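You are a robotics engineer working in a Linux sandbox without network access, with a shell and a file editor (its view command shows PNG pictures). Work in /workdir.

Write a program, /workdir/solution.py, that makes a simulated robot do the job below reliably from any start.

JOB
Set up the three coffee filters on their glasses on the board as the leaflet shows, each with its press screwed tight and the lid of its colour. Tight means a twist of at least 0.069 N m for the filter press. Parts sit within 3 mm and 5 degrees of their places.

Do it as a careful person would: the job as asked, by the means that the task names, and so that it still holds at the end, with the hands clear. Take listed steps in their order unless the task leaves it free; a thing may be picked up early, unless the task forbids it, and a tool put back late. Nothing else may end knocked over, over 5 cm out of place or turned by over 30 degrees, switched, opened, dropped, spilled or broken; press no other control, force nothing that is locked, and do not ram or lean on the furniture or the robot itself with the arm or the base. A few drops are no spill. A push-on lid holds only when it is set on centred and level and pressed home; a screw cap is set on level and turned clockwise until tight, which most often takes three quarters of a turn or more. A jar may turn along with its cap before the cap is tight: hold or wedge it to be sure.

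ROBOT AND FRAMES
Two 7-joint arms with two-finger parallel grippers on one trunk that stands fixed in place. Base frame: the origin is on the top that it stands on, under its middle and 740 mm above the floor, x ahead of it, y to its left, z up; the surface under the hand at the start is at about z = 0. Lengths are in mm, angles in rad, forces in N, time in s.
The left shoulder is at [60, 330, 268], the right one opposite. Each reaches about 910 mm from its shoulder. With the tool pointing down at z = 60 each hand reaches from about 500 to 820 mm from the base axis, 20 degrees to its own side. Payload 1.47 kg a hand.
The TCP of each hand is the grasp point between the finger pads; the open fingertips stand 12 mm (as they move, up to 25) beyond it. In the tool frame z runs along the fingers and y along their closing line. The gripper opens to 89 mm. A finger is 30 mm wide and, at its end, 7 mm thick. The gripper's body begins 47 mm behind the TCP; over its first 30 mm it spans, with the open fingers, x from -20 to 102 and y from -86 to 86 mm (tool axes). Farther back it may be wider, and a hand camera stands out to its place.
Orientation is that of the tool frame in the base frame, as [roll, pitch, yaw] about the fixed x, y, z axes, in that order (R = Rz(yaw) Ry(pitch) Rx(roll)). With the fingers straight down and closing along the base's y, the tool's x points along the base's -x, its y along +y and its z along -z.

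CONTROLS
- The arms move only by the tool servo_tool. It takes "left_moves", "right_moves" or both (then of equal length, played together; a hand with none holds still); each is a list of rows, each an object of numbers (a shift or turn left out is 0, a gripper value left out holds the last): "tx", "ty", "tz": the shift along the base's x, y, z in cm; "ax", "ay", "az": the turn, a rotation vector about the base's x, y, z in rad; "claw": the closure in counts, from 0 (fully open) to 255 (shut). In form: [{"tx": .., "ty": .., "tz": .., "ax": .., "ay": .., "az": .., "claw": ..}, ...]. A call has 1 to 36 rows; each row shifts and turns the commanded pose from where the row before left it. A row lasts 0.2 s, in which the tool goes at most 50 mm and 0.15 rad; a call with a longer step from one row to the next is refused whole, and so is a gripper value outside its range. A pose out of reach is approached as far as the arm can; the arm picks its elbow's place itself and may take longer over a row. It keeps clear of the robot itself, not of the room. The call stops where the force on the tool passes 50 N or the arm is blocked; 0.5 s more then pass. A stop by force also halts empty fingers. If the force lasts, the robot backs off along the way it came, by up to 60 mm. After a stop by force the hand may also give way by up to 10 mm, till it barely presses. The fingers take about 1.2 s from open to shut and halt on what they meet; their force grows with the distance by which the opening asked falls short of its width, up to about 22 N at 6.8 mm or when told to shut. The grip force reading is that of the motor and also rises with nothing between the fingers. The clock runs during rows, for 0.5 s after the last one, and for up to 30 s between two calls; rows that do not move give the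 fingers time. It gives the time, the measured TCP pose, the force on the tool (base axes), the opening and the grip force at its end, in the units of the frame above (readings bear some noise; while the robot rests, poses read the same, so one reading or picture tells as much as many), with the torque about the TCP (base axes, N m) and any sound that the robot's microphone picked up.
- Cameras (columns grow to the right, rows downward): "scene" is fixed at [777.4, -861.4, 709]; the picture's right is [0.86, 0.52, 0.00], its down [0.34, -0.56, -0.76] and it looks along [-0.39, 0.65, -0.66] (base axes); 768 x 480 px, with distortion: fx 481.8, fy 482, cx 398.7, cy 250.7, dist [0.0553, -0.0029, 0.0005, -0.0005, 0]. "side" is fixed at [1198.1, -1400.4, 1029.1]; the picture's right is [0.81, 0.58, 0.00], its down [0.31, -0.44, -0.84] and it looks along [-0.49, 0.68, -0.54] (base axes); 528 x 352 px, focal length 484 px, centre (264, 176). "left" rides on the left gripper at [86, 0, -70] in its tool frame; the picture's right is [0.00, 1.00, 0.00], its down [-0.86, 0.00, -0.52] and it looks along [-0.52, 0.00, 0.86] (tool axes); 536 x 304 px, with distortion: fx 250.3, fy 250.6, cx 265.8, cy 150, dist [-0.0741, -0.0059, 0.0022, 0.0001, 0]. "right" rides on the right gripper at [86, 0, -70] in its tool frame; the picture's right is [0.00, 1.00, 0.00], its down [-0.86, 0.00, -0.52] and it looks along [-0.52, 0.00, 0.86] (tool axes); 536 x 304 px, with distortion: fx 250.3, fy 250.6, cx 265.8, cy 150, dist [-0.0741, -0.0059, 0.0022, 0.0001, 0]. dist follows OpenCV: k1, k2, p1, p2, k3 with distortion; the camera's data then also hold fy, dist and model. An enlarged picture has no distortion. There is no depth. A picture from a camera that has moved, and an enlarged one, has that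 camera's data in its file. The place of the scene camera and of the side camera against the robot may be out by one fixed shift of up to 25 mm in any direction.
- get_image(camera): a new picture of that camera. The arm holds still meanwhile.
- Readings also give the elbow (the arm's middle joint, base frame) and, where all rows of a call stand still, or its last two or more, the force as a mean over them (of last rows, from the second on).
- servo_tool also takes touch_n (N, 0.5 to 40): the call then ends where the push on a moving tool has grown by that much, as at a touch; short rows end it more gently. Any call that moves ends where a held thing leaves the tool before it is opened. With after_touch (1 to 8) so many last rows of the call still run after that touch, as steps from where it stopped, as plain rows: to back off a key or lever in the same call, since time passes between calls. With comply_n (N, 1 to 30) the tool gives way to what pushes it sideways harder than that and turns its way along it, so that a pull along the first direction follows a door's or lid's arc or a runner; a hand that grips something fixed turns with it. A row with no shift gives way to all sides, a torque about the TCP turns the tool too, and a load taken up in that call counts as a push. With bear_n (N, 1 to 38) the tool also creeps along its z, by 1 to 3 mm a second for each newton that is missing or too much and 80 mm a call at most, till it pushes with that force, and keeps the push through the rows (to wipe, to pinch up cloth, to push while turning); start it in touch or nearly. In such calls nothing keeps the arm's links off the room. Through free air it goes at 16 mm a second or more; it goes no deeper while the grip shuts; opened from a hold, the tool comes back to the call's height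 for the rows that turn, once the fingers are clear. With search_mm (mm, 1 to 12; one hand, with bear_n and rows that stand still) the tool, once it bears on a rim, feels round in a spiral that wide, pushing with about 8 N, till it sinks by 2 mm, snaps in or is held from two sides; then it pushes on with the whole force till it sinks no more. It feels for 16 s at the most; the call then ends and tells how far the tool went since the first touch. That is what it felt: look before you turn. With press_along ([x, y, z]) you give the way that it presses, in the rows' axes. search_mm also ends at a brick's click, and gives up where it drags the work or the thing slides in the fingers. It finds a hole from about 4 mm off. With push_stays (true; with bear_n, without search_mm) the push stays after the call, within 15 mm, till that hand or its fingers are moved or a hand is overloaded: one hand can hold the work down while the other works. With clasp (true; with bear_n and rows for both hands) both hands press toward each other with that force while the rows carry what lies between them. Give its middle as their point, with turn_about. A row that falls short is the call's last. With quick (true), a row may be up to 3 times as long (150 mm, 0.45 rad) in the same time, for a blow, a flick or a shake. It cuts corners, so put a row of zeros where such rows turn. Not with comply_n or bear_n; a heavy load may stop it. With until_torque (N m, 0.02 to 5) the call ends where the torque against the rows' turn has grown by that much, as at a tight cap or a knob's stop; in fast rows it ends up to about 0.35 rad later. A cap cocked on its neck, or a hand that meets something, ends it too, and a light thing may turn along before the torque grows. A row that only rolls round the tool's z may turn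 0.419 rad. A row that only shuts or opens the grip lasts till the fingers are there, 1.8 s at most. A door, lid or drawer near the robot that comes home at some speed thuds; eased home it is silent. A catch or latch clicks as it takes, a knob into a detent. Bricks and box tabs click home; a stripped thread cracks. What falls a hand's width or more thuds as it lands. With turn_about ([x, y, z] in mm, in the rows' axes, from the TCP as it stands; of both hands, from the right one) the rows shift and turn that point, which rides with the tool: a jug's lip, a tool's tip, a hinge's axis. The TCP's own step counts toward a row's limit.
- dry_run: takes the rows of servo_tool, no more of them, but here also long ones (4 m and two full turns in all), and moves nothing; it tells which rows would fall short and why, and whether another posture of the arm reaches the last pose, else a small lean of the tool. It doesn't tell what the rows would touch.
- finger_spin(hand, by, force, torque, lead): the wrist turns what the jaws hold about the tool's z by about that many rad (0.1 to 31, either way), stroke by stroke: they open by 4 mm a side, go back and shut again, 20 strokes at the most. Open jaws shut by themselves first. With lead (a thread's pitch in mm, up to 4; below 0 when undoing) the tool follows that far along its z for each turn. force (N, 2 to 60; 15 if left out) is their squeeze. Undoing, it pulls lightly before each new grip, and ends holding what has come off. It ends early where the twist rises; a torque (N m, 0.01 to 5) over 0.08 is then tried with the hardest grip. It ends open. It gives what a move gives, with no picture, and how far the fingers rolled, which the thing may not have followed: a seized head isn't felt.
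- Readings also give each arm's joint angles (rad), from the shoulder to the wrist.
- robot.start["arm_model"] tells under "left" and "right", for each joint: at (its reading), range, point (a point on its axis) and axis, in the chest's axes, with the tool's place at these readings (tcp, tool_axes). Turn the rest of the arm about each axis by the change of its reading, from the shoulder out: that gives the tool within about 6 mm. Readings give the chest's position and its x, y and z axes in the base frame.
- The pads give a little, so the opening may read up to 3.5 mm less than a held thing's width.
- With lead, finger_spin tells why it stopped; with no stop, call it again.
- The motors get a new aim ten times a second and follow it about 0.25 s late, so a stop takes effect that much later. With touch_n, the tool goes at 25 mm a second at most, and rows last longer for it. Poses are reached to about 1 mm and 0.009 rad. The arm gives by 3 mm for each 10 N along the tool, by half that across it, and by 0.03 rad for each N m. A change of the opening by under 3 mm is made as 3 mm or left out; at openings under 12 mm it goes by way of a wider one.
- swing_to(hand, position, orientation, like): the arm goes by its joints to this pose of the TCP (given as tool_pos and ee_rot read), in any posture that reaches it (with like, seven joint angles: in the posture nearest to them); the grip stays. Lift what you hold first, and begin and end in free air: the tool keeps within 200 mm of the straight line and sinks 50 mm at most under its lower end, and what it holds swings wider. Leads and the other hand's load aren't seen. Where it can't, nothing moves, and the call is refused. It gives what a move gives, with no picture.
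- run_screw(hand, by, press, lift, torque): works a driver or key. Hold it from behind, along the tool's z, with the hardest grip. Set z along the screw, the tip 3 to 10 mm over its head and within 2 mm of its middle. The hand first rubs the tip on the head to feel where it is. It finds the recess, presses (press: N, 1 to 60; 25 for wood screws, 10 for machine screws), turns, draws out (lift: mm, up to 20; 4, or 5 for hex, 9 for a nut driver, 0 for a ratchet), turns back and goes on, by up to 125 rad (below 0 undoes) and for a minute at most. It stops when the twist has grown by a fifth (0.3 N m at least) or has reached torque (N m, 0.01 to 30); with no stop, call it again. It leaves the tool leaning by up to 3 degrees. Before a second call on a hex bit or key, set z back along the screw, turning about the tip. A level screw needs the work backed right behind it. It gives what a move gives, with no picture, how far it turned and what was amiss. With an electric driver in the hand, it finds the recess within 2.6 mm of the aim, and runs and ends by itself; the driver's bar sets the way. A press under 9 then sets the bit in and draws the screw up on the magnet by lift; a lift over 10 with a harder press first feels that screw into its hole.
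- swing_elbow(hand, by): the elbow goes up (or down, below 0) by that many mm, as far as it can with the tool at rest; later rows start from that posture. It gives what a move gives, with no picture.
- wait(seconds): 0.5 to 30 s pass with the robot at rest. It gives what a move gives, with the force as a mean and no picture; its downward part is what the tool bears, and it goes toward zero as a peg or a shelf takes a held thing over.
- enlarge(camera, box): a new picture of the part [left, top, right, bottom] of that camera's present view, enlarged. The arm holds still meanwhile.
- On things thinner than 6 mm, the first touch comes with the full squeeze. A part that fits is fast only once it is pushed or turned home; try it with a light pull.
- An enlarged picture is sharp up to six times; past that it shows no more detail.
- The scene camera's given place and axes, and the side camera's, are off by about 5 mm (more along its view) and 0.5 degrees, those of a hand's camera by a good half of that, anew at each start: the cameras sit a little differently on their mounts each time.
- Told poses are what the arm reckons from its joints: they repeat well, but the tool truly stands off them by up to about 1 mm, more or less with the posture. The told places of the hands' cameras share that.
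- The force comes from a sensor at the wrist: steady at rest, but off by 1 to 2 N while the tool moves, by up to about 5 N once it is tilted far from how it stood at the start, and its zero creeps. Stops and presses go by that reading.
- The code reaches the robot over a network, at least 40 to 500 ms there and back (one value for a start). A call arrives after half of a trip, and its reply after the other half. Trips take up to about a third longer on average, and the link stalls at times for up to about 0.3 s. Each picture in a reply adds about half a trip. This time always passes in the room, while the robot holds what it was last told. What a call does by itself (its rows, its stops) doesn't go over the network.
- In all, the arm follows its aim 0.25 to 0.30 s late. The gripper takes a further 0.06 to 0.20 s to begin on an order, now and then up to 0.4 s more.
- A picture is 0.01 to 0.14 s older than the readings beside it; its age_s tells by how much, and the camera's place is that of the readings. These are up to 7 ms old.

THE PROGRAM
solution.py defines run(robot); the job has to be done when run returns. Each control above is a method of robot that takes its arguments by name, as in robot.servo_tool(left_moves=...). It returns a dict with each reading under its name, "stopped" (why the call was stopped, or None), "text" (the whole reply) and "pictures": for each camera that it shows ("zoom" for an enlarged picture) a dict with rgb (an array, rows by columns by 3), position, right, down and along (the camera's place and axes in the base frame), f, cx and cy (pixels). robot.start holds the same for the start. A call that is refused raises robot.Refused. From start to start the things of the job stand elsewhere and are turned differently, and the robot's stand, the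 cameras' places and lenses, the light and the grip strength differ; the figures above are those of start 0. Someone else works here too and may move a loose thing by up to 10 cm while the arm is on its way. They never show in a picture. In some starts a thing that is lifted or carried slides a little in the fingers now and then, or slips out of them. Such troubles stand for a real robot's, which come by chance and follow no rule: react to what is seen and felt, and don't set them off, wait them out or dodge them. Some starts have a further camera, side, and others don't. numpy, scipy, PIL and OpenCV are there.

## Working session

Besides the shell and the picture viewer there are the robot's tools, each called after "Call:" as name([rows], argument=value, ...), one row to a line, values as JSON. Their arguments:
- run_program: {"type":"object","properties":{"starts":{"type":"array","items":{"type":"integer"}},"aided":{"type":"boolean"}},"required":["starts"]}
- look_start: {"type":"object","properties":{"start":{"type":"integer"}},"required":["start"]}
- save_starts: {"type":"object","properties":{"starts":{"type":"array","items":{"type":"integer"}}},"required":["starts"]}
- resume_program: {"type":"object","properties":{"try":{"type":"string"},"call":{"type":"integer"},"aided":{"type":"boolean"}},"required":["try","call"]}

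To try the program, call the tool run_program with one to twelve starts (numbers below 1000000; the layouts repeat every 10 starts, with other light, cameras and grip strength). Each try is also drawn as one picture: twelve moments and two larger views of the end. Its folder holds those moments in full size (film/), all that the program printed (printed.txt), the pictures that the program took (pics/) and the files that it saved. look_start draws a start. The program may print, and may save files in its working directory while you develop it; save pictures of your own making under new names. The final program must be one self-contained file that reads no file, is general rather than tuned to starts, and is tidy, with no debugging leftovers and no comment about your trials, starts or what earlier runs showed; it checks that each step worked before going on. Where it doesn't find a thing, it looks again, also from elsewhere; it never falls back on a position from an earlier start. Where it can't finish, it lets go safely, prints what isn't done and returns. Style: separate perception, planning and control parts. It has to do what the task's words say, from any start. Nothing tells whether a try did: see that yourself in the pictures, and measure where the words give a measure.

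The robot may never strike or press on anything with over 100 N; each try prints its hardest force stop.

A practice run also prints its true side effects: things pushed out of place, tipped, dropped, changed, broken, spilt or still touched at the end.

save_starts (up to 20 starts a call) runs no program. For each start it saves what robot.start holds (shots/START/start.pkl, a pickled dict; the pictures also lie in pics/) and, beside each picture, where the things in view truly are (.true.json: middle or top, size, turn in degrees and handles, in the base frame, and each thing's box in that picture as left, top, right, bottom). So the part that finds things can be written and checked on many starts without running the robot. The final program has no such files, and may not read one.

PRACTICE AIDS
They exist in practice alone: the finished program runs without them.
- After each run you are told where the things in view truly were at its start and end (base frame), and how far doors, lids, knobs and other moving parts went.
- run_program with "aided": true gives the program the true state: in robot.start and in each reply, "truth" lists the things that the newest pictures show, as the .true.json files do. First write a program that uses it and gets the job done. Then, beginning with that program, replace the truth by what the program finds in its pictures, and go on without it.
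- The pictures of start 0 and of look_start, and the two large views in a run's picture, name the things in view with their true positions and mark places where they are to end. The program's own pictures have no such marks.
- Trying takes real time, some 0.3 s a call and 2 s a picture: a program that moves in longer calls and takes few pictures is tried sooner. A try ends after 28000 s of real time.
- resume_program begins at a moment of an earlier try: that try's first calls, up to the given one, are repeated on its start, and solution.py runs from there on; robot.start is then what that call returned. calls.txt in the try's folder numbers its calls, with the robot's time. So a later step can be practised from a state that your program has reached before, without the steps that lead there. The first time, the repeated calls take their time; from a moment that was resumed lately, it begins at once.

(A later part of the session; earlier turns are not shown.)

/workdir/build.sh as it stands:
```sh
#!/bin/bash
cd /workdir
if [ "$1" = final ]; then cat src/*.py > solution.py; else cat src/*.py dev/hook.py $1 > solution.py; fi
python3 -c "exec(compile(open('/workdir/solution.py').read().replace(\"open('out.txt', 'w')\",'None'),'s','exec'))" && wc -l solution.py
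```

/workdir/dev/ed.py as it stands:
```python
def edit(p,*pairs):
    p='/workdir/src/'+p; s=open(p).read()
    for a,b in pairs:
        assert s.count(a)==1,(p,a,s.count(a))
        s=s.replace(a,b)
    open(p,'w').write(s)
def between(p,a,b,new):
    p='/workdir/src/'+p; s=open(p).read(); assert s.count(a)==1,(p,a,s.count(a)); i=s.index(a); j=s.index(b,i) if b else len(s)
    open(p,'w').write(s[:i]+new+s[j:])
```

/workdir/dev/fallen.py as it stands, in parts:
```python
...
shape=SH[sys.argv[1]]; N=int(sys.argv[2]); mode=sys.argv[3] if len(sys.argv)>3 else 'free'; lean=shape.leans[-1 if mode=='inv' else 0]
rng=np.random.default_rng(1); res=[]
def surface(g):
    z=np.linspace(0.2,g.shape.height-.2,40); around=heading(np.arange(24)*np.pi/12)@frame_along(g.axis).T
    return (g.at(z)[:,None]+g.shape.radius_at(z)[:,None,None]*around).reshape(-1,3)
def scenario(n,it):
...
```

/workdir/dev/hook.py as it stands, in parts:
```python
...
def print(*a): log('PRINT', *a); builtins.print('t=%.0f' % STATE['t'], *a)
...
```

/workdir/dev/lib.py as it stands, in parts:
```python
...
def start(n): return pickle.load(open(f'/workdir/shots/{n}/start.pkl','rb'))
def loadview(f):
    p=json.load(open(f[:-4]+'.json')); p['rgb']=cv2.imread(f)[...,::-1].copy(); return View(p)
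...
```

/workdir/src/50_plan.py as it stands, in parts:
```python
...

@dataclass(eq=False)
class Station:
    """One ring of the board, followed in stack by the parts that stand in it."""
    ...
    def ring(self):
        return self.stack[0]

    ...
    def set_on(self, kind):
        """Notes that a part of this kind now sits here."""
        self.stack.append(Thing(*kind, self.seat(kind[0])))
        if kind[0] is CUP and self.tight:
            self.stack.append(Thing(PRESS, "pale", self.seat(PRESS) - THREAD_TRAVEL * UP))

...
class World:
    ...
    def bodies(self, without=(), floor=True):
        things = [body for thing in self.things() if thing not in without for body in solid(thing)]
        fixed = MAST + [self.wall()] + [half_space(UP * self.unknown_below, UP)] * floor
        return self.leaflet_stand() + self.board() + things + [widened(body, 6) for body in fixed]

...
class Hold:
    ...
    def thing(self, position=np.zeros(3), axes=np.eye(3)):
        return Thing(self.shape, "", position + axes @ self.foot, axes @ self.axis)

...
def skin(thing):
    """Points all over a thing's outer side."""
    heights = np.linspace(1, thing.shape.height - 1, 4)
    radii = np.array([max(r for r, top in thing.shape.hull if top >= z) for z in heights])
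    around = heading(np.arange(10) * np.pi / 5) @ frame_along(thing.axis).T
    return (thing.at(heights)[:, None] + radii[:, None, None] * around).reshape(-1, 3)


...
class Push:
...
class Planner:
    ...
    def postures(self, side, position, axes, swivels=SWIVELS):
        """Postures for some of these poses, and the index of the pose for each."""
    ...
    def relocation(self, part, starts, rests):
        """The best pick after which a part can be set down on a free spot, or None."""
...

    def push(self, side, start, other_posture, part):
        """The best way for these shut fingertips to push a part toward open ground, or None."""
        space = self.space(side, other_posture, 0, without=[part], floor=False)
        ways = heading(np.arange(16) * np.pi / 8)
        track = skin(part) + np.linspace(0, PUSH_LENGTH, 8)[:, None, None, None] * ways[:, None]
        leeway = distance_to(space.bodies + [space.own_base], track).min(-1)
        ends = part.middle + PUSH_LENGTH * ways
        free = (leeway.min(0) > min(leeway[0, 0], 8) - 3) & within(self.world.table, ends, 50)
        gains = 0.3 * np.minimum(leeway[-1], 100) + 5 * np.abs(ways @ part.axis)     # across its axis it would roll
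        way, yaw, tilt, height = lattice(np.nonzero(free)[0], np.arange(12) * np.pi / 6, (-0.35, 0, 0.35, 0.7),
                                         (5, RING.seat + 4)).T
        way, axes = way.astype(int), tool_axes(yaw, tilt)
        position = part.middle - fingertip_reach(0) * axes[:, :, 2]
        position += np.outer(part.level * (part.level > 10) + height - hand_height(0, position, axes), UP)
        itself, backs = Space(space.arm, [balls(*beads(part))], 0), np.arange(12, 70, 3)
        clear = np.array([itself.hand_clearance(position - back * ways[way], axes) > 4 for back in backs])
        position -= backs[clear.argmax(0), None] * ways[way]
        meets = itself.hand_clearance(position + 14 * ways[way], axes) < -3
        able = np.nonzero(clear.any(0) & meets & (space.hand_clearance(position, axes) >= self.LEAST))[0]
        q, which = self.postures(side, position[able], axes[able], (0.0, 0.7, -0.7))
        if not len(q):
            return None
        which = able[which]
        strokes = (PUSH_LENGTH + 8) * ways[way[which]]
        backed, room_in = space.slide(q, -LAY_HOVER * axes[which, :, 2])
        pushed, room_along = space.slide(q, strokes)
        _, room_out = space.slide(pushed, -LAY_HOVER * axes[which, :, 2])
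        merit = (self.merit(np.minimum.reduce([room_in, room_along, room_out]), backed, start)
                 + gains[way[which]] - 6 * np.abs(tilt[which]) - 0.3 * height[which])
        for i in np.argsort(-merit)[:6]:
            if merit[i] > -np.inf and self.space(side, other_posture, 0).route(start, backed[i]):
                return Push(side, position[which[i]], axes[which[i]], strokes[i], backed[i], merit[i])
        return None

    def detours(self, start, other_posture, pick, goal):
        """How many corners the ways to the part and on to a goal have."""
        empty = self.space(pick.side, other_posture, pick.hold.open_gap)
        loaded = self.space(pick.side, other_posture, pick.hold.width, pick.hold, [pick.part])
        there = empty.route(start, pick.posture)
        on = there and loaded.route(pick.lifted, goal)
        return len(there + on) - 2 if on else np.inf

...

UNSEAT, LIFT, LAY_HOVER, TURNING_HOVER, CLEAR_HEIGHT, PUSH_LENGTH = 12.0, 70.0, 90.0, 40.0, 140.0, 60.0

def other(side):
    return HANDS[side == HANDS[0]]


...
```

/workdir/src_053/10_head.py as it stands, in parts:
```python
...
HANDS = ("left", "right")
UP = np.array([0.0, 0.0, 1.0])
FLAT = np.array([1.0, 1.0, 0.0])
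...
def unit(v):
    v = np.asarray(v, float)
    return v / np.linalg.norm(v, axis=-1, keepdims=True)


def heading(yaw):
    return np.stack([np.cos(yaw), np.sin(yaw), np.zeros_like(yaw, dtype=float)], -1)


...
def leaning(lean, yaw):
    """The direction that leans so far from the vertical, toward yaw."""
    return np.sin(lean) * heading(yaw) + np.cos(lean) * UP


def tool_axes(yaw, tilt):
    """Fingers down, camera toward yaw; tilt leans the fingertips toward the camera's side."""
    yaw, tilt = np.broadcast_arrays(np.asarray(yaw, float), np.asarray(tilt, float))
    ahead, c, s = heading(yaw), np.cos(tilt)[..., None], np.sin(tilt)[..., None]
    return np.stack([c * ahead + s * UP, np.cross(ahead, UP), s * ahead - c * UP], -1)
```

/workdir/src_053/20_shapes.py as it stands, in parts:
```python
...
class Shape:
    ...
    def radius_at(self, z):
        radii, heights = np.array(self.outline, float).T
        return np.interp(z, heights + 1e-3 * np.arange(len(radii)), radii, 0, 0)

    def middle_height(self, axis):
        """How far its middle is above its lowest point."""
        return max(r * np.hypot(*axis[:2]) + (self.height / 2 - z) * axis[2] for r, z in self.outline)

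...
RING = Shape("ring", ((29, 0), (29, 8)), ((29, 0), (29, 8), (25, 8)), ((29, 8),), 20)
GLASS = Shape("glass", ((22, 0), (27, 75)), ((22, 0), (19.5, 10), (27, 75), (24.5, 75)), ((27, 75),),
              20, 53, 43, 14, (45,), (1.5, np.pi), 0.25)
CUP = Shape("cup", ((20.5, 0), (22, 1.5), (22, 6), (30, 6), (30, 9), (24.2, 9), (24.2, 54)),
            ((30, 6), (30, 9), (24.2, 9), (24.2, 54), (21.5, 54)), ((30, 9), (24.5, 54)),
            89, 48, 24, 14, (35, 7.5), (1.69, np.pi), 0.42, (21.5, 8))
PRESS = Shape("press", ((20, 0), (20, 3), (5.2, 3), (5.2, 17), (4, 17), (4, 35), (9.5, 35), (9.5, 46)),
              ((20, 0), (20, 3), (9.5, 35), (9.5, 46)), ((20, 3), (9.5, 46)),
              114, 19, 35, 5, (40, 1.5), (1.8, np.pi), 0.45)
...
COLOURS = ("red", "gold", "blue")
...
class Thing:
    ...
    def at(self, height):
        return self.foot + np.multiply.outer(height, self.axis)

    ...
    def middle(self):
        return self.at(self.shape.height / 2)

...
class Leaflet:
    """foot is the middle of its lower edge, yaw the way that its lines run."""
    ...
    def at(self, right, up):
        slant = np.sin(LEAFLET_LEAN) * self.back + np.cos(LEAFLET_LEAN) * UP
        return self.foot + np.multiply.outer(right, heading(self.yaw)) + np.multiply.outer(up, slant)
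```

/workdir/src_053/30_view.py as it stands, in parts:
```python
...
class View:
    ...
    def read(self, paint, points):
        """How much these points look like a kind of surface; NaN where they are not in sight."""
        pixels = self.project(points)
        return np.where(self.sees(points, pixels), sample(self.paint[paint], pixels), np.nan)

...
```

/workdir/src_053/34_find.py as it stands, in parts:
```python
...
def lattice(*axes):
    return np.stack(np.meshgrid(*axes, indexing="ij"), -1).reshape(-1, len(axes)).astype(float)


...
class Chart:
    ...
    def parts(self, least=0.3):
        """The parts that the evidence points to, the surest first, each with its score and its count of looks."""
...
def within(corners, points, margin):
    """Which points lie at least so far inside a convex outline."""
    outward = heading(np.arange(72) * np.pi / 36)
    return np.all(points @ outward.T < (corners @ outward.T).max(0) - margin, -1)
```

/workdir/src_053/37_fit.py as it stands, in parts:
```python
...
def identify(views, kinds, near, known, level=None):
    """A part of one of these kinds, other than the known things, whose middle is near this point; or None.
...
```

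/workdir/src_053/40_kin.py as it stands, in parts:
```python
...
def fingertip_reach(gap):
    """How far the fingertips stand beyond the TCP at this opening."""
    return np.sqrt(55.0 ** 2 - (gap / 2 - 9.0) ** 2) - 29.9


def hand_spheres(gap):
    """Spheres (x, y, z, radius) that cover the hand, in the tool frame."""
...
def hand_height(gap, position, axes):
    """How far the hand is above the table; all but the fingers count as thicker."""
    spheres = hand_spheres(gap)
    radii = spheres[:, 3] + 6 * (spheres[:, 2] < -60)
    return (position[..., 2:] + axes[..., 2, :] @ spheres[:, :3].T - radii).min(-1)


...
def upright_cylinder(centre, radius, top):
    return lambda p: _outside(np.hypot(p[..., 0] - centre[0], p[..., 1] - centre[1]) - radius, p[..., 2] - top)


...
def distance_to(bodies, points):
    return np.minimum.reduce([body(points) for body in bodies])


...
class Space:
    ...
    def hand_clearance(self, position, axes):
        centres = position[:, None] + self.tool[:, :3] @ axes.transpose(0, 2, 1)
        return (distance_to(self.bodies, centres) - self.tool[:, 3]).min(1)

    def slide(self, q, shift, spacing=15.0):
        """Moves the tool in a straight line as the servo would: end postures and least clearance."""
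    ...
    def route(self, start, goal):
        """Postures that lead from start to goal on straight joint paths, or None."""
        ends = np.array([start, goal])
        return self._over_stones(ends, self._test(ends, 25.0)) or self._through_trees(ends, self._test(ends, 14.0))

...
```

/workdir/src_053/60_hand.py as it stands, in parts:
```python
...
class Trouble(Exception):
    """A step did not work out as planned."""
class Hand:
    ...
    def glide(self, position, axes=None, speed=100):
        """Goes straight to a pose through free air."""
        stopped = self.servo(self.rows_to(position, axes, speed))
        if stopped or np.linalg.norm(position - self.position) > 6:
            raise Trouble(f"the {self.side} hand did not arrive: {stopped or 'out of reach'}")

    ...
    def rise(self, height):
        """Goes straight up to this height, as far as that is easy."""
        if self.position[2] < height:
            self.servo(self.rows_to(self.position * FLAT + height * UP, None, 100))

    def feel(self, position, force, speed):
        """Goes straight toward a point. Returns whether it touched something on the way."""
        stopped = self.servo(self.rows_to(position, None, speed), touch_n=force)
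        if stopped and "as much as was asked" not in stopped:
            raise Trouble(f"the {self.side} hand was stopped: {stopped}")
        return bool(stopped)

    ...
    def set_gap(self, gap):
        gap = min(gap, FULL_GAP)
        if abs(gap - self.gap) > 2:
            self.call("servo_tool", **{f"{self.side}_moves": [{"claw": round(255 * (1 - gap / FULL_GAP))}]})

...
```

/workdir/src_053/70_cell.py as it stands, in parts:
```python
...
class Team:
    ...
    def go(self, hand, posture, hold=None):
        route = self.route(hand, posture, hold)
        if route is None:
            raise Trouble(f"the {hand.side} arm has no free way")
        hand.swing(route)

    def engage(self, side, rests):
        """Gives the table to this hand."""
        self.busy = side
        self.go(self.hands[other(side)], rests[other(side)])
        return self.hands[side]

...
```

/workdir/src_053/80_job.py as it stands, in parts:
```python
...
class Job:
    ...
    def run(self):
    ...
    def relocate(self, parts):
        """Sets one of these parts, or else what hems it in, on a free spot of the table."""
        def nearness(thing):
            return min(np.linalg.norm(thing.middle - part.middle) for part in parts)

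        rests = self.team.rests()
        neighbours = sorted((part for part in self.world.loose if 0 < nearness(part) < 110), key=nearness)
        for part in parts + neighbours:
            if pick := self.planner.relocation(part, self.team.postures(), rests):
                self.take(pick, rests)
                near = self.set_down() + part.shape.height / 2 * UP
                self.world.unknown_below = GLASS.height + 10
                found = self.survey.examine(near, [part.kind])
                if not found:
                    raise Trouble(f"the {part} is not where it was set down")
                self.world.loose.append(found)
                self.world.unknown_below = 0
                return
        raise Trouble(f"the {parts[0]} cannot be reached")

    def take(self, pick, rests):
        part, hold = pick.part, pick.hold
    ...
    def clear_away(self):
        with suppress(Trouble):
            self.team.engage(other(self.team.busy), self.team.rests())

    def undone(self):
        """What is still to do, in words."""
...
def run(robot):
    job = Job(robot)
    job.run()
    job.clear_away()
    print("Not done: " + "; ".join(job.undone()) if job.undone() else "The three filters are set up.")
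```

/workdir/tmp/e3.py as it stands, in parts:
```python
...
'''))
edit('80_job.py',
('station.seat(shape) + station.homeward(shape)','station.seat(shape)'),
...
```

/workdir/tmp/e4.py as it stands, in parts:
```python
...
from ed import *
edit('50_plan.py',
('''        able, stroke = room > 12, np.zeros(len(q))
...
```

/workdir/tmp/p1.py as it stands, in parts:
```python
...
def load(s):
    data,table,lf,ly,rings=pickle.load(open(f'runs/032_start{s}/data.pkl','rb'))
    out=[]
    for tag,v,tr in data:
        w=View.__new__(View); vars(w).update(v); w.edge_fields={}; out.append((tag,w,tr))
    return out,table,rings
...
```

```bash
cd /workdir && python - <<'E'
import sys; sys.path.insert(0,'dev')
from ed import edit, between
between('50_plan.py','    def push(self, side, start, other_posture, part):','    def detours(','''    def push(self, side, start, other_posture, part):
        """The best way for this hand's shut fingertips to push a part toward open ground, or None."""
        space = self.space(side, other_posture, 0, without=[part], floor=False)
        ways = heading(np.arange(16) * np.pi / 8)
        track = skin(part) + np.linspace(0, PUSH_LENGTH, 8)[:, None, None, None] * ways[:, None]
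        leeway = distance_to(space.bodies + [space.own_base], track).min(-1)
        free = leeway.min(0) > min(leeway[0, 0], 8) - 3
        free &= within(self.world.table, part.middle + PUSH_LENGTH * ways, 50)
        gains = 0.3 * np.minimum(leeway[-1], 100) + 8 * np.abs(ways @ part.axis)     # across its axis it would roll
        way, yaw, tilt, height = lattice(np.nonzero(free)[0], np.arange(12) * np.pi / 6, (-0.35, 0, 0.35, 0.7),
                                         (5, RING.seat + 5)).T
        way, axes = way.astype(int), tool_axes(yaw, tilt)
        position, meets = behind(part, ways[way], axes, height)
        able = np.nonzero(meets & (space.hand_clearance(position, axes) >= self.LEAST))[0]
        q, which = self.postures(side, position[able], axes[able], (0.0, 0.7, -0.7))
        if not len(q):
            return None
        which = able[which]
        strokes, retreats = PUSH_LENGTH * ways[way[which]], -LAY_HOVER * axes[which, :, 2]
        backed, room_in = space.slide(q, retreats)
        pushed, room_along = space.slide(q, strokes)
        _, room_out = space.slide(pushed, retreats)
        merit = (self.merit(np.minimum.reduce([room_in, room_along, room_out]), backed, start)
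                 + gains[way[which]] - 6 * np.abs(tilt[which]) - 0.3 * height[which])
        for i in np.argsort(-merit)[:6]:
            if merit[i] > -np.inf and self.space(side, other_posture, 0).route(start, backed[i]):
                return Push(side, position[which[i]], axes[which[i]], strokes[i], backed[i], merit[i])
        return None

''')
edit('50_plan.py',
('''@dataclass
class Pick:''','''def behind(thing, ways, axes, heights):
    """Tool places from which shut fingertips, so high over the table, go these ways at a thing's middle.

    Also tells for each whether the fingers will meet the thing.
    """
    levels = np.linspace(0.5, thing.shape.height - 0.5, 24)

    def outer_side(p):
        along = (p - thing.foot) @ thing.axis
        beyond = np.linalg.norm(p - thing.at(along), axis=-1)[..., None] - thing.shape.radius_at(levels)
        return np.hypot(np.maximum(beyond, 0), along[..., None] - levels).min(-1)

    def clearance(position):
        spheres = hand_spheres(0)
        return (outer_side(position[:, None] + spheres[:, :3] @ axes.transpose(0, 2, 1)) - spheres[:, 3]).min(1)

    position = thing.middle - fingertip_reach(0) * axes[:, :, 2]
    position += np.outer(heights - hand_height(0, position, axes), UP)
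    meets = clearance(position) < -3
    for _ in range(20):
        position -= 3 * ways * (clearance(position) < 4)[:, None]
    return position, meets & (clearance(position) >= 4)


@dataclass
class Pick:'''),
('CLEAR_HEIGHT, PUSH_LENGTH = 12.0, 70.0, 90.0, 40.0, 140.0, 60.0','CLEAR_HEIGHT, PUSH_LENGTH = 12.0, 70.0, 90.0, 40.0, 140.0, 70.0'))
edit('80_job.py',
('''                return
        raise Trouble(f"the {parts[0]} cannot be reached")
''','''                return
        self.nudge(parts, rests)

    def nudge(self, parts, rests):
        """Pushes one of these parts, which no hand can grasp, out into the open; it is then looked for anew."""
        pushes = [(part, push) for part in parts for side, hand in self.team.hands.items()
                  if (push := self.planner.push(side, hand.posture, rests[other(side)], part))]
        if not pushes:
            raise Trouble(f"the {parts[0]} cannot be reached")
        part, push = max(pushes, key=lambda entry: entry[1].merit)
        hand, retreat = self.team.engage(push.side, rests), -LAY_HOVER * push.axes[:, 2]
        hand.set_gap(0)
        self.team.go(hand, push.posture)
        self.world.loose.remove(part)
        self.charted, self.upset = False, True
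        hand.glide(push.position + retreat, push.axes)
        if not hand.feel(push.position, 4, 25):
            hand.feel(push.position + push.stroke, 8, 20)
        hand.glide(hand.position - 4 * unit(push.stroke), speed=20)
        hand.glide(hand.aim + retreat, speed=50)
        hand.rise(CLEAR_HEIGHT)
'''))
E
cat > dev/pushmc.py <<'E'
import sys
args=sys.argv[1:]; sys.argv=['x',args[0],'1','touch']
src=open('dev/fallen.py').read().split("if __name__")[0]; exec(src)
def surf_ok(w,g,P):
    B=w.bodies([g],floor=False)+[upright_cylinder(a.shoulder,64,335) for a in P.arms.values()]
    return distance_to(B,surface(g)).min()
def solve(w,P,g,rests):
    notes=[]
    for k in range(4):
        t=time.time()
        if P.relocation(g,rests,rests): return notes+['grasp']
        ps=[p for s in HANDS if (p:=P.push(s,rests[s],rests[other(s)],g))]
        if not ps: return notes+['FAIL']
        p=max(ps,key=lambda p:p.merit)
        notes.append('push %s %s h %.0f tilt %.0f merit %.0f t %.0f'%(p.side[0],p.stroke[:2].round(),hand_height(0,p.position,p.axes),np.degrees(np.arcsin(p.axes[2,0])),p.merit,time.time()-t))
        g.foot=g.foot+p.stroke*0.9
    return notes+['FAIL4']
mode=args[1]; N=int(args[2]); rng=np.random.default_rng(int(args[3]) if len(args)>3 else 0)
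for it in range(N):
    n=int(rng.integers(10)); mode_=mode; mode='free'; w,P,g,rests,d=scenario(n,it); mode=mode_
    while True:
        g.axis=leaning(lean,rng.uniform(-np.pi,np.pi))
        c,r={'mast':(np.zeros(3),rng.uniform(65,125)),'base':(P.arms[HANDS[rng.integers(2)]].shoulder*FLAT,rng.uniform(80,150)),'board':(w.stations[1].ring.foot*FLAT,rng.uniform(70,190)),'leaf':(w.leaflet.foot,rng.uniform(10,220))}[mode]
        m=c+r*heading(rng.uniform(-np.pi,np.pi))+shape.middle_height(g.axis)*UP
        g.foot=m-shape.height/2*g.axis; d=surf_ok(w,g,P)
        if 0<d<35 and m[0]>-40 and within(w.table,m,20): break
    if it==0 and mode=='mast' and shape is PRESS:
        w,P,g,rests,d=scenario(4,0); w.loose=[p for p in w.loose if p.shape is not PRESS]+[g]; g.axis=leaning(1.8,np.radians(-100)); g.foot=np.array([103,-40,15.])-23*g.axis; n=4
    print(n,g.middle[:2].round(),'brg %.0f gap %.0f'%(np.degrees(g.bearing),d),solve(w,P,g,rests),flush=True)
E
(OMP_NUM_THREADS=1 timeout 500 python dev/pushmc.py press mast 25 > /tmp/p1.txt 2>&1 &); OMP_NUM_THREADS=1 timeout 500 python dev/pushmc.py press base 25 > /tmp/p2.txt 2>&1; cat /tmp/p1.txt; echo; cat /tmp/p2.txt
```

```text
4 [103. -40.] brg -100 gap 9 ['grasp']
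9 [ 27. -85.] brg -161 gap 15 ['grasp']
9 [-21.  90.] brg 162 gap 8 ['grasp']
0 [ 23. 119.] brg -21 gap 9 ['grasp']
0 [ 19. -78.] brg 22 gap 11 ['push r [-27. -65.] h 25 tilt 20 merit 5 t 2', 'grasp']
2 [ 33. -85.] brg -43 gap 4 ['grasp']
9 [95. 51.] brg 61 gap 21 ['grasp']
1 [-22.  88.] brg -5 gap 19 ['grasp']
9 [ 59. -80.] brg 76 gap 21 ['grasp']
8 [108. -11.] brg -134 gap 24 ['grasp']
2 [  -2. -108.] brg -176 gap 31 ['grasp']
7 [ 58. -90.] brg 32 gap 32 ['grasp']
1 [14. 91.] brg -141 gap 13 ['grasp']
3 [84. 91.] brg 27 gap 28 ['grasp']
1 [ 90. -54.] brg 13 gap 18 ['grasp']
3 [104. -16.] brg 170 gap 24 ['grasp']
7 [-29. 115.] brg 136 gap 32 ['grasp']
1 [88. 58.] brg 49 gap 20 ['grasp']
4 [99. 50.] brg -22 gap 25 ['grasp']
1 [12. 95.] brg -66 gap 14 ['grasp']
5 [95. 43.] brg -97 gap 9 ['grasp']
2 [ 64. 102.] brg -79 gap 9 ['grasp']
4 [23. 85.] brg -28 gap 19 ['grasp']
1 [ -4. -81.] brg 91 gap 0 ['grasp']
1 [ 76. -42.] brg -133 gap 8 ['push r [-49. -49.] h 5 tilt 40 merit 2 t 2', 'grasp']

8 [ 140. -395.] brg 156 gap 14 ['grasp']
5 [ 140. -356.] brg 103 gap 2 ['FAIL']
8 [-27. 306.] brg 19 gap 2 ['grasp']
8 [  81. -235.] brg 153 gap 10 ['FAIL']
8 [-31. 274.] brg -0 gap 19 ['grasp']
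1 [  16. -458.] brg 76 gap 24 ['FAIL']
5 [ 162. -339.] brg 121 gap 19 ['FAIL']
0 [153. 355.] brg -64 gap 10 ['FAIL']
5 [ 109. -219.] brg -9 gap 33 ['grasp']
4 [137. 292.] brg 90 gap 5 ['FAIL']
7 [ 178. -358.] brg 41 gap 28 ['grasp']
6 [-25. 396.] brg 27 gap 27 ['grasp']
9 [ 113. -226.] brg -80 gap 29 ['grasp']
5 [ 149. -371.] brg 99 gap 15 ['FAIL']
4 [ 125. -395.] brg -136 gap 11 ['FAIL']
5 [ 202. -343.] brg -64 gap 6 ['FAIL']
4 [ 107. -246.] brg 45 gap 4 ['grasp']
7 [-23. 254.] brg 84 gap 26 ['grasp']
5 [ -34. -307.] brg -48 gap 9 ['grasp']
1 [ 77. 220.] brg -125 gap 18 ['grasp']
2 [  24. -439.] brg 79 gap 26 ['FAIL']
8 [156. 285.] brg 155 gap 18 ['grasp']
2 [ 178. -353.] brg -43 gap 26 ['FAIL']
8 [   6. -222.] brg -22 gap 33 ['grasp']
8 [  46. -235.] brg 115 gap 4 ['grasp']
```

```bash
cd /workdir && cat > /tmp/r1004.py <<'E'
import sys
sys.argv=['x','press','1','free']
exec(open('dev/fallen.py').read().split("if __name__")[0])
d='runs/053_start1004/pics/'
for a,b in (('503','507'),):
    vs=[loadview(d+f'{n}_zoom.png') for n in (a,b)]
    g0=identify(vs,[(PRESS,'pale')],np.array([103,-40,15.]),[],0.0); print(g0.middle,np.degrees(g0.lean),np.degrees(g0.bearing))
w,P,g,rests,dd=scenario(4,0); w.loose=[p for p in w.loose if p.shape is not PRESS]+[g]
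for s in w.stations[:2]: s.set_on((PRESS,'pale'))
for m,b in [(g0.middle,np.degrees(g0.bearing))]+[(np.array([103,-40,15.]),b) for b in (-120,-110,-100,-90,-80)]:
    g.axis=leaning(1.8,np.radians(b)); g.foot=m-23*g.axis
    r=P.relocation(g,rests,rests)
    ps=[p for s in HANDS if (p:=P.push(s,rests[s],rests[other(s)],g))]
    print(m,b,r and (r.side,np.degrees(r.hold.tilt),r.hold.width,r.merit),[(p.side,p.stroke,p.merit) for p in ps],flush=True)
E
OMP_NUM_THREADS=2 python /tmp/r1004.py
```

```text
[101.75 -38.81  14.93] 103.13240312354819 -107.86478897565411
[101.75 -38.81  14.93] -107.86478897565411 ('left', np.float64(85.0), np.float64(19.0), np.float64(-6.005705530594482)) [('left', array([26.79, 64.67,  0.  ]), np.float64(41.409335898297066)), ('right', array([ -0., -70.,   0.]), np.float64(37.87623774596133))]
[103. -40.  15.] -120 ('left', np.float64(165.0), np.float64(40.0), np.float64(4.916865632806845)) [('left', array([26.79, 64.67,  0.  ]), np.float64(40.73191729589747)), ('right', array([ -0., -70.,   0.]), np.float64(39.361410673182874))]
[103. -40.  15.] -110 ('left', np.float64(85.0), np.float64(19.0), np.float64(-6.595953112945888)) [('left', array([26.79, 64.67,  0.  ]), np.float64(41.57303246525244)), ('right', array([ -0., -70.,   0.]), np.float64(39.25647055031342))]
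[103. -40.  15.] -100 ('left', np.float64(85.0), np.float64(19.0), np.float64(-5.595264994996703)) [('left', array([26.79, 64.67,  0.  ]), np.float64(42.34206460274833)), ('right', array([ -0., -70.,   0.]), np.float64(38.89715555530775))]
[103. -40.  15.] -90 ('left', np.float64(85.0), np.float64(19.0), np.float64(0.14560134473479786)) [('left', array([26.79, 64.67,  0.  ]), np.float64(41.80604266256308)), ('right', array([ -0., -70.,   0.]), np.float64(38.908785729908786))]
[103. -40.  15.] -80 ('left', np.float64(85.0), np.float64(19.0), np.float64(3.1237960401821616)) [('left', array([49.5, 49.5,  0. ]), np.float64(40.31819335457002)), ('right', array([ -0., -70.,   0.]), np.float64(38.75925819144878))]
```

```bash
cd /workdir && python - <<'E'
import sys; sys.path.insert(0,'dev')
from ed import edit
edit('50_plan.py',('''        way, yaw, tilt, height = lattice(np.nonzero(free)[0], np.arange(12) * np.pi / 6, (-0.35, 0, 0.35, 0.7),
                                         (5, RING.seat + 5)).T
''','''        way, yaw, tilt, height = lattice(np.nonzero(free)[0], np.arange(12) * np.pi / 6, np.arange(-1, 4) * 0.35,
                                         (5, RING.seat + 5)).T
'''))
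E
./build.sh; (OMP_NUM_THREADS=1 timeout 300 python dev/pushmc.py press base 25 > /tmp/p2.txt 2>&1 &) ; OMP_NUM_THREADS=1 timeout 300 python dev/pushmc.py glass board 20 > /tmp/p3.txt 2>&1; cat /tmp/p2.txt; echo; cat /tmp/p3.txt
```

```text
2596 solution.py
8 [ 140. -395.] brg 156 gap 14 ['grasp']
5 [ 140. -356.] brg 103 gap 2 ['FAIL']

8 [199. 203.] brg 38 gap 2 ['grasp']
3 [549. 114.] brg 154 gap 15 ['grasp']
3 [ 549. -117.] brg 93 gap 5 ['push l [ -0. -70.] h 25 tilt 40 merit 17 t 2', 'grasp']
9 [ 246. -297.] brg 46 gap 5 ['grasp']
3 [ 552. -121.] brg 99 gap 4 ['push r [ -0. -70.] h 5 tilt -20 merit 16 t 2', 'grasp']
2 [ 270. -136.] brg -38 gap 26 ['grasp']
4 [290. 132.] brg -43 gap 2 ['grasp']
9 [ 445. -259.] brg 107 gap 20 ['grasp']
3 [412. -89.] brg 81 gap 18 ['grasp']
3 [324. 135.] brg 173 gap 21 ['grasp']
3 [383. -81.] brg 62 gap 10 ['grasp']
8 [459.  84.] brg 63 gap 25 ['grasp']
5 [260.  24.] brg 37 gap 28 ['grasp']
6 [278. 179.] brg 25 gap 20 ['grasp']
1 [464. 151.] brg -97 gap 22 ['grasp']
7 [446. 150.] brg -133 gap 20 ['grasp']
3 [445. 141.] brg -135 gap 19 ['grasp']
6 [304. 438.] brg 99 gap 24 ['grasp']
1 [300. -60.] brg -27 gap 30 ['grasp']
4 [336. 159.] brg 96 gap 32 ['grasp']
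```

Call:
run_program(starts=[1004], aided=true)

```text
start 1004: the program ran to its end; ended at 1123 s after 699 calls; force stops 0; side effects: none; picture: runs/054_start1004/film.png
truly, at the start (base frame, mm): serving board middle [382.0, 43.0, 14.0], turned -175.0 degrees; small glass middle [607.0, -169.0, 38.0], turned 163.0 degrees; red filter cup middle [137.0, -159.0, 27.0], turned -177.0 degrees; red filter lid middle [735.0, 99.0, 21.0], turned 164.0 degrees; small glass middle [698.0, -180.0, 38.0], turned -168.0 degrees; gold filter cup middle [26.0, -129.0, 27.0], turned 162.0 degrees; gold filter lid middle [625.0, -11.0, 21.0], turned -164.0 degrees; small glass middle [726.0, -85.0, 38.0], turned -167.0 degrees; blue filter cup middle [285.0, -92.0, 27.0], turned -171.0 degrees; blue filter lid middle [751.0, -2.0, 21.0], turned -155.0 degrees; filter press middle [165.0, 1.0, 23.0], turned -161.0 degrees; filter press middle [83.0, -27.0, 23.0], turned 170.0 degrees; filter press middle [70.0, 126.0, 23.0], turned -163.0 degrees; leaflet middle [387.0, -338.0, 133.0], turned -174.0 degrees
truly, at the end (base frame, mm): serving board middle [383.0, 43.0, 14.0], turned -175.0 degrees; small glass middle [288.0, 34.0, 58.0], turned -134.0 degrees; red filter cup middle [478.0, 51.0, 116.0], turned -58.0 degrees; red filter lid middle [478.0, 51.0, 158.0], turned 68.0 degrees; small glass middle [383.0, 42.0, 58.0], turned 138.0 degrees; gold filter cup middle [383.0, 42.0, 116.0], turned -84.0 degrees; gold filter lid middle [383.0, 42.0, 158.0], turned -164.0 degrees; small glass middle [477.0, 52.0, 58.0], turned -103.0 degrees; blue filter cup middle [288.0, 34.0, 116.0], turned -170.0 degrees; blue filter lid middle [288.0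, 34.0, 158.0], turned 61.0 degrees; filter press middle [478.0, 51.0, 134.0], turned -64.0 degrees; filter press middle [288.0, 34.0, 134.0], turned 121.0 degrees; filter press middle [383.0, 42.0, 134.0], turned -46.0 degrees; leaflet middle [387.0, -338.0, 133.0], turned -174.0 degrees
t=121 Setback: the glass is not where it was
t=243 Setback: the right hand did not arrive: stopped in row 4 (right hand): the held thing left the tool; the commanded pose is now the measured one
t=387 Setback: the left hand did not arrive: stopped in row 4 (left hand): the held thing left the tool; the commanded pose is now the measured one
t=1123 The three filters are set up.
```

```bash
cd /workdir && cat /tmp/p2.txt; python - <<'E'
import pickle,json,numpy as np
st=pickle.load(open('shots/4/start.pkl','rb'))
def plain(x):
    if isinstance(x,dict): return {k:plain(v) for k,v in x.items()}
    if isinstance(x,(list,tuple,np.ndarray)): return [plain(v) for v in x]
    return x.item() if hasattr(x,'item') else x
open('dev/x_resume.py','w').write('''

# ---- practice harness: goes on from a moment of try 053_start1004 ----
ARM = %r
def _run(robot):
    pics = {c: robot.get_image(camera=c)['pictures'][c] for c in ('scene', 'left', 'right')}
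    now = robot.wait(seconds=0.5)
    robot.start = {**robot.start, **now, 'pictures': pics, 'arm_model': ARM}
    job = Job(robot); W = job.world
    y = np.radians(-174); W.leaflet = Leaflet(np.array([387., -338, 0]) - 96 * heading(y + np.pi / 2), y)
    W.stations = [Station([Thing(RING, 'gold', np.array([382.6, 43.4, 20]) + k * 95 * heading(np.radians(-175)))], c) for k, c in zip((-1, 0, 1), COLOURS)]
    for i, s in enumerate(W.stations):
        s.tight = i < 2; s.set_on((GLASS, 'pale')); s.set_on((CUP, s.colour))
    W.unknown_below = 85; job.upset = True
    job.run(); job.clear_away()
    print("Not done: " + "; ".join(job.undone()) if job.undone() else "The three filters are set up.")
''' % plain(st['arm_model']))
E
./build.sh dev/x_resume.py
```

```text
8 [ 140. -395.] brg 156 gap 14 ['grasp']
5 [ 140. -356.] brg 103 gap 2 ['FAIL']
8 [-27. 306.] brg 19 gap 2 ['grasp']
8 [  81. -235.] brg 153 gap 10 ['push l [-65.  27.] h 5 tilt 60 merit 14 t 3', 'grasp']
8 [-31. 274.] brg -0 gap 19 ['grasp']
1 [  16. -458.] brg 76 gap 24 ['FAIL']
5 [ 162. -339.] brg 121 gap 19 ['FAIL']
0 [153. 355.] brg -64 gap 10 ['push l [ 0. 70.] h 5 tilt 60 merit 7 t 3', 'grasp']
5 [ 109. -219.] brg -9 gap 33 ['grasp']
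4 [137. 292.] brg 90 gap 5 ['push l [-27. -65.] h 5 tilt 60 merit -1 t 2', 'grasp']
7 [ 178. -358.] brg 41 gap 28 ['grasp']
6 [-25. 396.] brg 27 gap 27 ['grasp']
9 [ 113. -226.] brg -80 gap 29 ['grasp']
5 [ 149. -371.] brg 99 gap 15 ['FAIL']
4 [ 125. -395.] brg -136 gap 11 ['FAIL']
5 [ 202. -343.] brg -64 gap 6 ['FAIL']
4 [ 107. -246.] brg 45 gap 4 ['grasp']
7 [-23. 254.] brg 84 gap 26 ['grasp']
5 [ -34. -307.] brg -48 gap 9 ['grasp']
1 [ 77. 220.] brg -125 gap 18 ['grasp']
2 [  24. -439.] brg 79 gap 26 ['FAIL']
8 [156. 285.] brg 155 gap 18 ['grasp']
2 [ 178. -353.] brg -43 gap 26 ['FAIL']
8 [   6. -222.] brg -22 gap 33 ['grasp']
8 [  46. -235.] brg 115 gap 4 ['grasp']
2612 solution.py
```

Call:
resume_program(try="053_start1004", call=428, aided=true)

```text
start 1004: the program ran to its end; ended at 1300 s after 370 calls; force stops 0; side effects: none; picture: runs/055_start1004/film.png
truly, at the start (base frame, mm): serving board middle [382.0, 43.0, 14.0], turned -175.0 degrees; small glass middle [607.0, -169.0, 38.0], turned 163.0 degrees; red filter cup middle [137.0, -159.0, 27.0], turned -177.0 degrees; red filter lid middle [735.0, 99.0, 21.0], turned 164.0 degrees; small glass middle [698.0, -180.0, 38.0], turned -168.0 degrees; gold filter cup middle [26.0, -129.0, 27.0], turned 162.0 degrees; gold filter lid middle [625.0, -11.0, 21.0], turned -164.0 degrees; small glass middle [726.0, -85.0, 38.0], turned -167.0 degrees; blue filter cup middle [285.0, -92.0, 27.0], turned -171.0 degrees; blue filter lid middle [751.0, -2.0, 21.0], turned -155.0 degrees; filter press middle [165.0, 1.0, 23.0], turned -161.0 degrees; filter press middle [83.0, -27.0, 23.0], turned 170.0 degrees; filter press middle [70.0, 126.0, 23.0], turned -163.0 degrees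; leaflet middle [387.0, -338.0, 133.0], turned -174.0 degrees
truly, at the end (base frame, mm): serving board middle [382.0, 43.0, 14.0], turned -175.0 degrees; small glass middle [288.0, 36.0, 58.0], turned 135.0 degrees; red filter cup middle [477.0, 52.0, 116.0], turned 23.0 degrees; red filter lid middle [476.0, 52.0, 158.0], turned -137.0 degrees; small glass middle [382.0, 44.0, 58.0], turned -122.0 degrees; gold filter cup middle [382.0, 43.0, 116.0], turned 115.0 degrees; gold filter lid middle [381.0, 42.0, 158.0], turned -55.0 degrees; small glass middle [478.0, 52.0, 58.0], turned -97.0 degrees; blue filter cup middle [289.0, 35.0, 116.0], turned 132.0 degrees; blue filter lid middle [289.0, 35.0, 158.0], turned 60.0 degrees; filter press middle [477.0, 52.0, 134.0], turned -91.0 degrees; filter press middle [382.0, 43.0, 134.0], turned 122.0 degrees; filter press middle [289.0, 35.0, 134.0], turned 8.0 degrees; leaflet middle [387.0, -338.0, 133.0], turned -174.0 degrees
t=1299 The three filters are set up.
```

```bash
cd /workdir && grep -vE "^ *[0-9]+ +[0-9.]+ +(fit|   )" runs/055_start1004/out.txt | cut -c1-190 | head -70; echo; awk '/>> relocate/{c++} c==1' runs/055_start1004/out.txt | head -24 | cut -c1-200
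```

```text
  0   0.0 >> calibrate left cpu 1
 21 709.3 calib [-1.4 -1.  -6. ] [0.67, 0.06, -0.25] [array([476.2,  51.7]), array([381.6,  43.8]), array([286.9,  35.8])] [[382.0, 43.0, 14.0]]
 21 709.3 >> calibrate right cpu 2
 39 734.3 calib [-2.5 -0.3  0.6] [0.0, -0.64, 0.49] [array([476.8,  53.4]), array([382.3,  44.3]), array([287.7,  35.2])] [[382.0, 43.0, 14.0]]
 39 734.3 >> review_stations cpu 3
 49 741.7 SITS red lid False [ 3.1 -2.3 -7.9] lean 6.9 m 0.36 ev -35 err [-148.5   63.6  136.5] tilt 0
 49 741.7 IDENT ['red lid', 'gold lid', 'pale press', 'blue lid'] [477.2  51.7 157. ] None -> None
 49 741.7 SITS red cup True [0.9 2.7 0.9] lean 1.1 m 0.69 ev 82 err [-0.8 -0.3  0. ] tilt 0
 49 741.7 SITS gold lid False [-0.8  2.3 -2.2] lean 4.4 m 0.36 ev -45 err [-243.1   55.   136.5] tilt 0
 49 741.7 IDENT ['red lid', 'gold lid', 'pale press', 'blue lid'] [382.6  43.4 157. ] None -> None
 49 741.7 SITS gold cup True [0.5 2.  0.5] lean 0.3 m 0.68 ev 88 err [-0.4 -0.6  0. ] tilt 0
 49 741.7 SITS press False [ 0.5 -1.8  4.7] lean 8.1 m 0.20 ev -11 err [-95.   -8.9   3. ] tilt 0
 49 741.7 IDENT ['red lid', 'gold lid', 'pale press', 'blue lid'] [288.   35.1 157. ] None -> None
 49 741.7 SITS blue cup True [0.7 1.9 0.5] lean 0.7 m 0.65 ev 73 err [-0.   0.1  0. ] tilt 0
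 49 741.7 >> find_parts cpu 41
 49 741.7 chart gold lid 622,-12 0.77/2.0 | red lid 738,100 0.70/0.8 | blue lid 750,-4 0.69/0.7 | press 102,-40 0.61/1.9 | press 370,-236 0.54/2.3 | press 414,-232 0.48/2.0 | press 198,-252 
 55 781.5 IDENT ['gold cup', 'gold lid'] [622.  -12.   20.5] 0 -> gold lid lean 0 brg 0 at [624.9 -10.4  20.5] m 0.76 ev 46 err [-0.1  0.6 -0.5] tilt 0
 55 781.5 chart gold lid 622,-12 0.77/2.0 | red lid 738,100 0.70/0.8 | blue lid 750,-4 0.69/0.7 | press 102,-40 0.61/1.9 | press 370,-236 0.54/2.3 | press 414,-232 0.48/2.0 | press 198,-252 
 63 794.1 IDENT ['pale glass', 'pale press'] [102. -40.  23.] 0 -> press lean 103 brg -107 at [102.7 -38.8  14.9] m 0.49 ev 19 err [-0.3  1.2 -0.1] tilt 104
 63 794.1 chart gold lid 622,-12 0.77/2.0 | red lid 738,100 0.70/0.8 | blue lid 750,-4 0.69/0.7 | press 102,-40 0.61/1.9 | press 370,-236 0.54/2.3 | press 414,-232 0.48/2.0 | press 198,-252 
 63 794.1 >> explore cpu 55
 67 803.6 chart blue lid 750,-4 0.82/1.7 | gold lid 622,-12 0.77/3.0 | red lid 734,100 0.76/1.8 | press 102,-40 0.61/1.9 | press 370,-236 0.54/2.3 | press 414,-232 0.48/2.0 | press 198,-252 
 74 812.9 IDENT ['blue cup', 'blue lid'] [750.   -4.   20.5] 0 -> blue lid lean 0 brg 0 at [750.4  -1.3  20.5] m 0.70 ev 42 err [-0.6  0.7 -0.5] tilt 0
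 74 812.9 chart blue lid 750,-4 0.82/1.7 | gold lid 622,-12 0.77/3.0 | red lid 734,100 0.76/1.8 | press 102,-40 0.61/1.9 | press 370,-236 0.54/2.3 | press 414,-232 0.48/2.0 | press 198,-252 
 82 823.7 IDENT ['red cup', 'red lid'] [734.  100.   20.5] 0 -> red lid lean 0 brg 0 at [734.8  99.8  20.5] m 0.76 ev 46 err [-0.2  0.8 -0.5] tilt 0
 82 823.7 chart blue lid 750,-4 0.82/1.7 | gold lid 622,-12 0.77/3.0 | red lid 734,100 0.76/1.8 | press 102,-40 0.61/1.9 | press 370,-236 0.54/2.3 | press 414,-232 0.48/2.0 | press 198,-252 
 82 823.7 parts [('blue lid', [750.0, -1.0]), ('gold lid', [625.0, -10.0]), ('red lid', [735.0, 100.0]), ('press', [109.0, -17.0])]
 82 823.7 >> transfer cpu 59
 82 823.7 >> relocate cpu 59
 94 856.7 >> review_stations cpu 64
105 868.4 IDENT ['pale press'] [477.2  51.7 157. ] None -> None
105 868.4 SITS red cup True [-1.3  1.3 -2.1] lean 0.9 m 0.69 ev 74 err [-0.8 -0.3  0. ] tilt 0
105 868.4 IDENT ['pale press'] [382.6  43.4 157. ] None -> None
105 868.4 SITS gold cup True [-1.9  0.8  0.1] lean 0.8 m 0.71 ev 89 err [-0.4 -0.6  0. ] tilt 0
105 868.4 SITS press False [-1.4 -1.3  2. ] lean 2.9 m 0.35 ev -2 err [-95.   -8.9   3. ] tilt 0
105 868.4 IDENT ['pale press'] [288.   35.1 157. ] None -> None
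105 868.4 SITS blue cup True [-1.4  0.4  1.6] lean 1.0 m 0.77 ev 66 err [-0.   0.1  0. ] tilt 0
105 868.4 >> find_parts cpu 82
105 868.4 chart 
105 868.4 >> explore cpu 82
109 894.5 chart blue lid 750,0 0.78/1.0 | red lid 734,100 0.76/1.0 | gold lid 626,-12 0.73/1.0 | press 110,-24 0.61/0.6 | press 530,-220 0.43/0.7 | press 490,-224 0.41/0.6
109 894.5 >> explore cpu 84
112 901.4 chart blue lid 750,0 0.81/2.0 | red lid 734,100 0.80/2.0 | gold lid 622,-8 0.75/2.0 | press 110,-24 0.61/0.6 | press 574,-216 0.50/0.9 | press 390,-236 0.49/0.6 | press 530,-220 0.
112 901.4 >> explore cpu 85
117 912.3 chart blue lid 750,0 0.81/2.0 | red lid 734,100 0.80/2.0 | gold lid 622,-8 0.75/2.2 | press 114,-16 0.63/1.7 | press 406,-232 0.49/1.4 | press 574,-216 0.49/1.0 | press 534,-220 0.
123 920.7 IDENT ['pale glass', 'pale press'] [114. -16.  23.] 0 -> press lean 104 brg -110 at [113.2 -14.4  10.9] m 0.53 ev 31 err [-0.8  1.6 -3.1] tilt 104
123 920.7 chart blue lid 750,0 0.81/2.0 | red lid 734,100 0.80/2.0 | gold lid 622,-8 0.75/2.2 | press 114,-16 0.63/1.7 | press 406,-232 0.49/1.4 | press 574,-216 0.49/1.0 | press 534,-220 0.
123 920.7 parts [('blue lid', [750.0, -1.0]), ('red lid', [735.0, 100.0]), ('gold lid', [625.0, -10.0]), ('press', [121.0, 6.0])]
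123 920.7 >> transfer cpu 96
123 920.7 >> relocate cpu 96
123 920.7 >> take cpu 98
132 945.5 chart glass 170,28 0.47/1.0 | glass 50,-96 0.45/0.6
138 952.7 held press [-1.7  1.8  0.8] -1.3 m 0.79 err [ 0.2 -4.2 -4.5] tilt 104
140 955.8 took press left tilt -125 merit -1
140 955.8 >> set_down cpu 99
156 984.0 IDENT ['pale press'] [470. 250.  23.] 0 -> press lean 103 brg 162 at [473.1 250.9  14.9] m 0.39 ev 11 err [-0.9 -0.1 -0.1] tilt 104
156 984.0 >> transfer cpu 105
156 984.0 >> relocate cpu 105
156 984.0 >> take cpu 108
163 1004.4 chart gold lid 618,0 0.45/0.3 | press 482,248 0.42/1.0
169 1012.0 held press [-5.9 -0.5  5.3] 0.6 m 0.55 err [ 3.1 -1.  -1.9] tilt 103
171 1015.2 took press right tilt 85 merit 14
171 1015.2 >> set_down cpu 109
172 1015.2 REFUSED swing_to was refused: it found no way there; nothing moved {'hand': 'right', 'position': [496.03319578382104, -63.0103663348757, 229.1651890015978], 'like': [1.09273538630
174 1018.3 REFUSED swing_to was refused: it found no way there; nothing moved {'hand': 'right', 'position': [496.03319578382104, -63.0103663348757, 229.1651890015978], 'like': [1.09273538630
192 1046.7 IDENT ['pale press'] [ 440. -110.   23.] 0 -> press lean 0 brg 0 at [ 427.  -108.6   23. ] m 0.57 ev 19 err [0.  0.4 0. ] tilt 0
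192 1046.7 >> transfer cpu 110
192 1046.7 >> take cpu 111
198 1055.6 chart press 426,-104 0.76/1.0
205 1062.1 held press [-0.9 -0.   1.8] -0.5 m 0.56 err [-0.7  2.3 -1.8] tilt 0

 82 823.7 >> relocate cpu 59
 83 833.0    r swing  [ 519.5 -232.4  399.7] F [0.6 1.  0. ] Tz 0.01 gap 88.8  
 85 837.2    l servo  [488.9 521.2 399.9] F [ 0.2  0.  -0.1] Tz 0.00 gap 0.0  
 86 839.1    l swing  [446.9 311.5 435.8] F [0.3 0.2 0.1] Tz 0.00 gap 0.0  
 87 842.3    l swing  [121.  -94.2 116.3] F [-0.9  1.3  0.3] Tz 0.03 gap 0.0  
 89 844.4    l servo  [121.7 -94.  116.3] F [-0.9  1.4  0.4] Tz 0.03 gap 0.0  
 90 849.0    l servo {'touch_n': 4} [ 94.7 -79.3  32.4] F [-0.8  1.4  0.6] Tz 0.04 gap 0.0  
 91 851.6    l servo {'touch_n': 8} [106.1 -53.2  33.1] F [-0.9  1.2  0.3] Tz 0.02 gap 0.0 stopped in row 10 (left hand): the force on the tool changed by as much as was asked; the commanded pose now 
 92 852.8    l servo  [104.  -56.7  34.3] F [-0.7  1.5  0.2] Tz 0.04 gap 0.0  
 93 855.5    l servo  [131.9 -71.7 119. ] F [-0.8  1.1  0.1] Tz 0.02 gap 0.0  
 94 856.7    l servo  [131.6 -71.3 141.1] F [-0.7  1.2  0.3] Tz 0.02 gap 0.0  
 94 856.7 >> review_stations cpu 64
 95 858.9    l servo  [131.6 -71.3 141.5] F [-0.8  1.4  0.3] Tz 0.02 gap 88.8  
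 96 861.3    l swing  [426.9  16.  334.8] F [ 0.4  0.1 -0.2] Tz 0.00 gap 88.8  
101 867.2    l swing  [268.3  43.7 306.8] F [ 1.  -1.3 -1.6] Tz 0.15 gap 88.8  
105 868.4 IDENT ['pale press'] [477.2  51.7 157. ] None -> None
105 868.4 SITS red cup True [-1.3  1.3 -2.1] lean 0.9 m 0.69 ev 74 err [-0.8 -0.3  0. ] tilt 0
105 868.4 IDENT ['pale press'] [382.6  43.4 157. ] None -> None
105 868.4 SITS gold cup True [-1.9  0.8  0.1] lean 0.8 m 0.71 ev 89 err [-0.4 -0.6  0. ] tilt 0
105 868.4 SITS press False [-1.4 -1.3  2. ] lean 2.9 m 0.35 ev -2 err [-95.   -8.9   3. ] tilt 0
105 868.4 IDENT ['pale press'] [288.   35.1 157. ] None -> None
105 868.4 SITS blue cup True [-1.4  0.4  1.6] lean 1.0 m 0.77 ev 66 err [-0.   0.1  0. ] tilt 0
105 868.4 >> find_parts cpu 82
105 868.4 chart 
```

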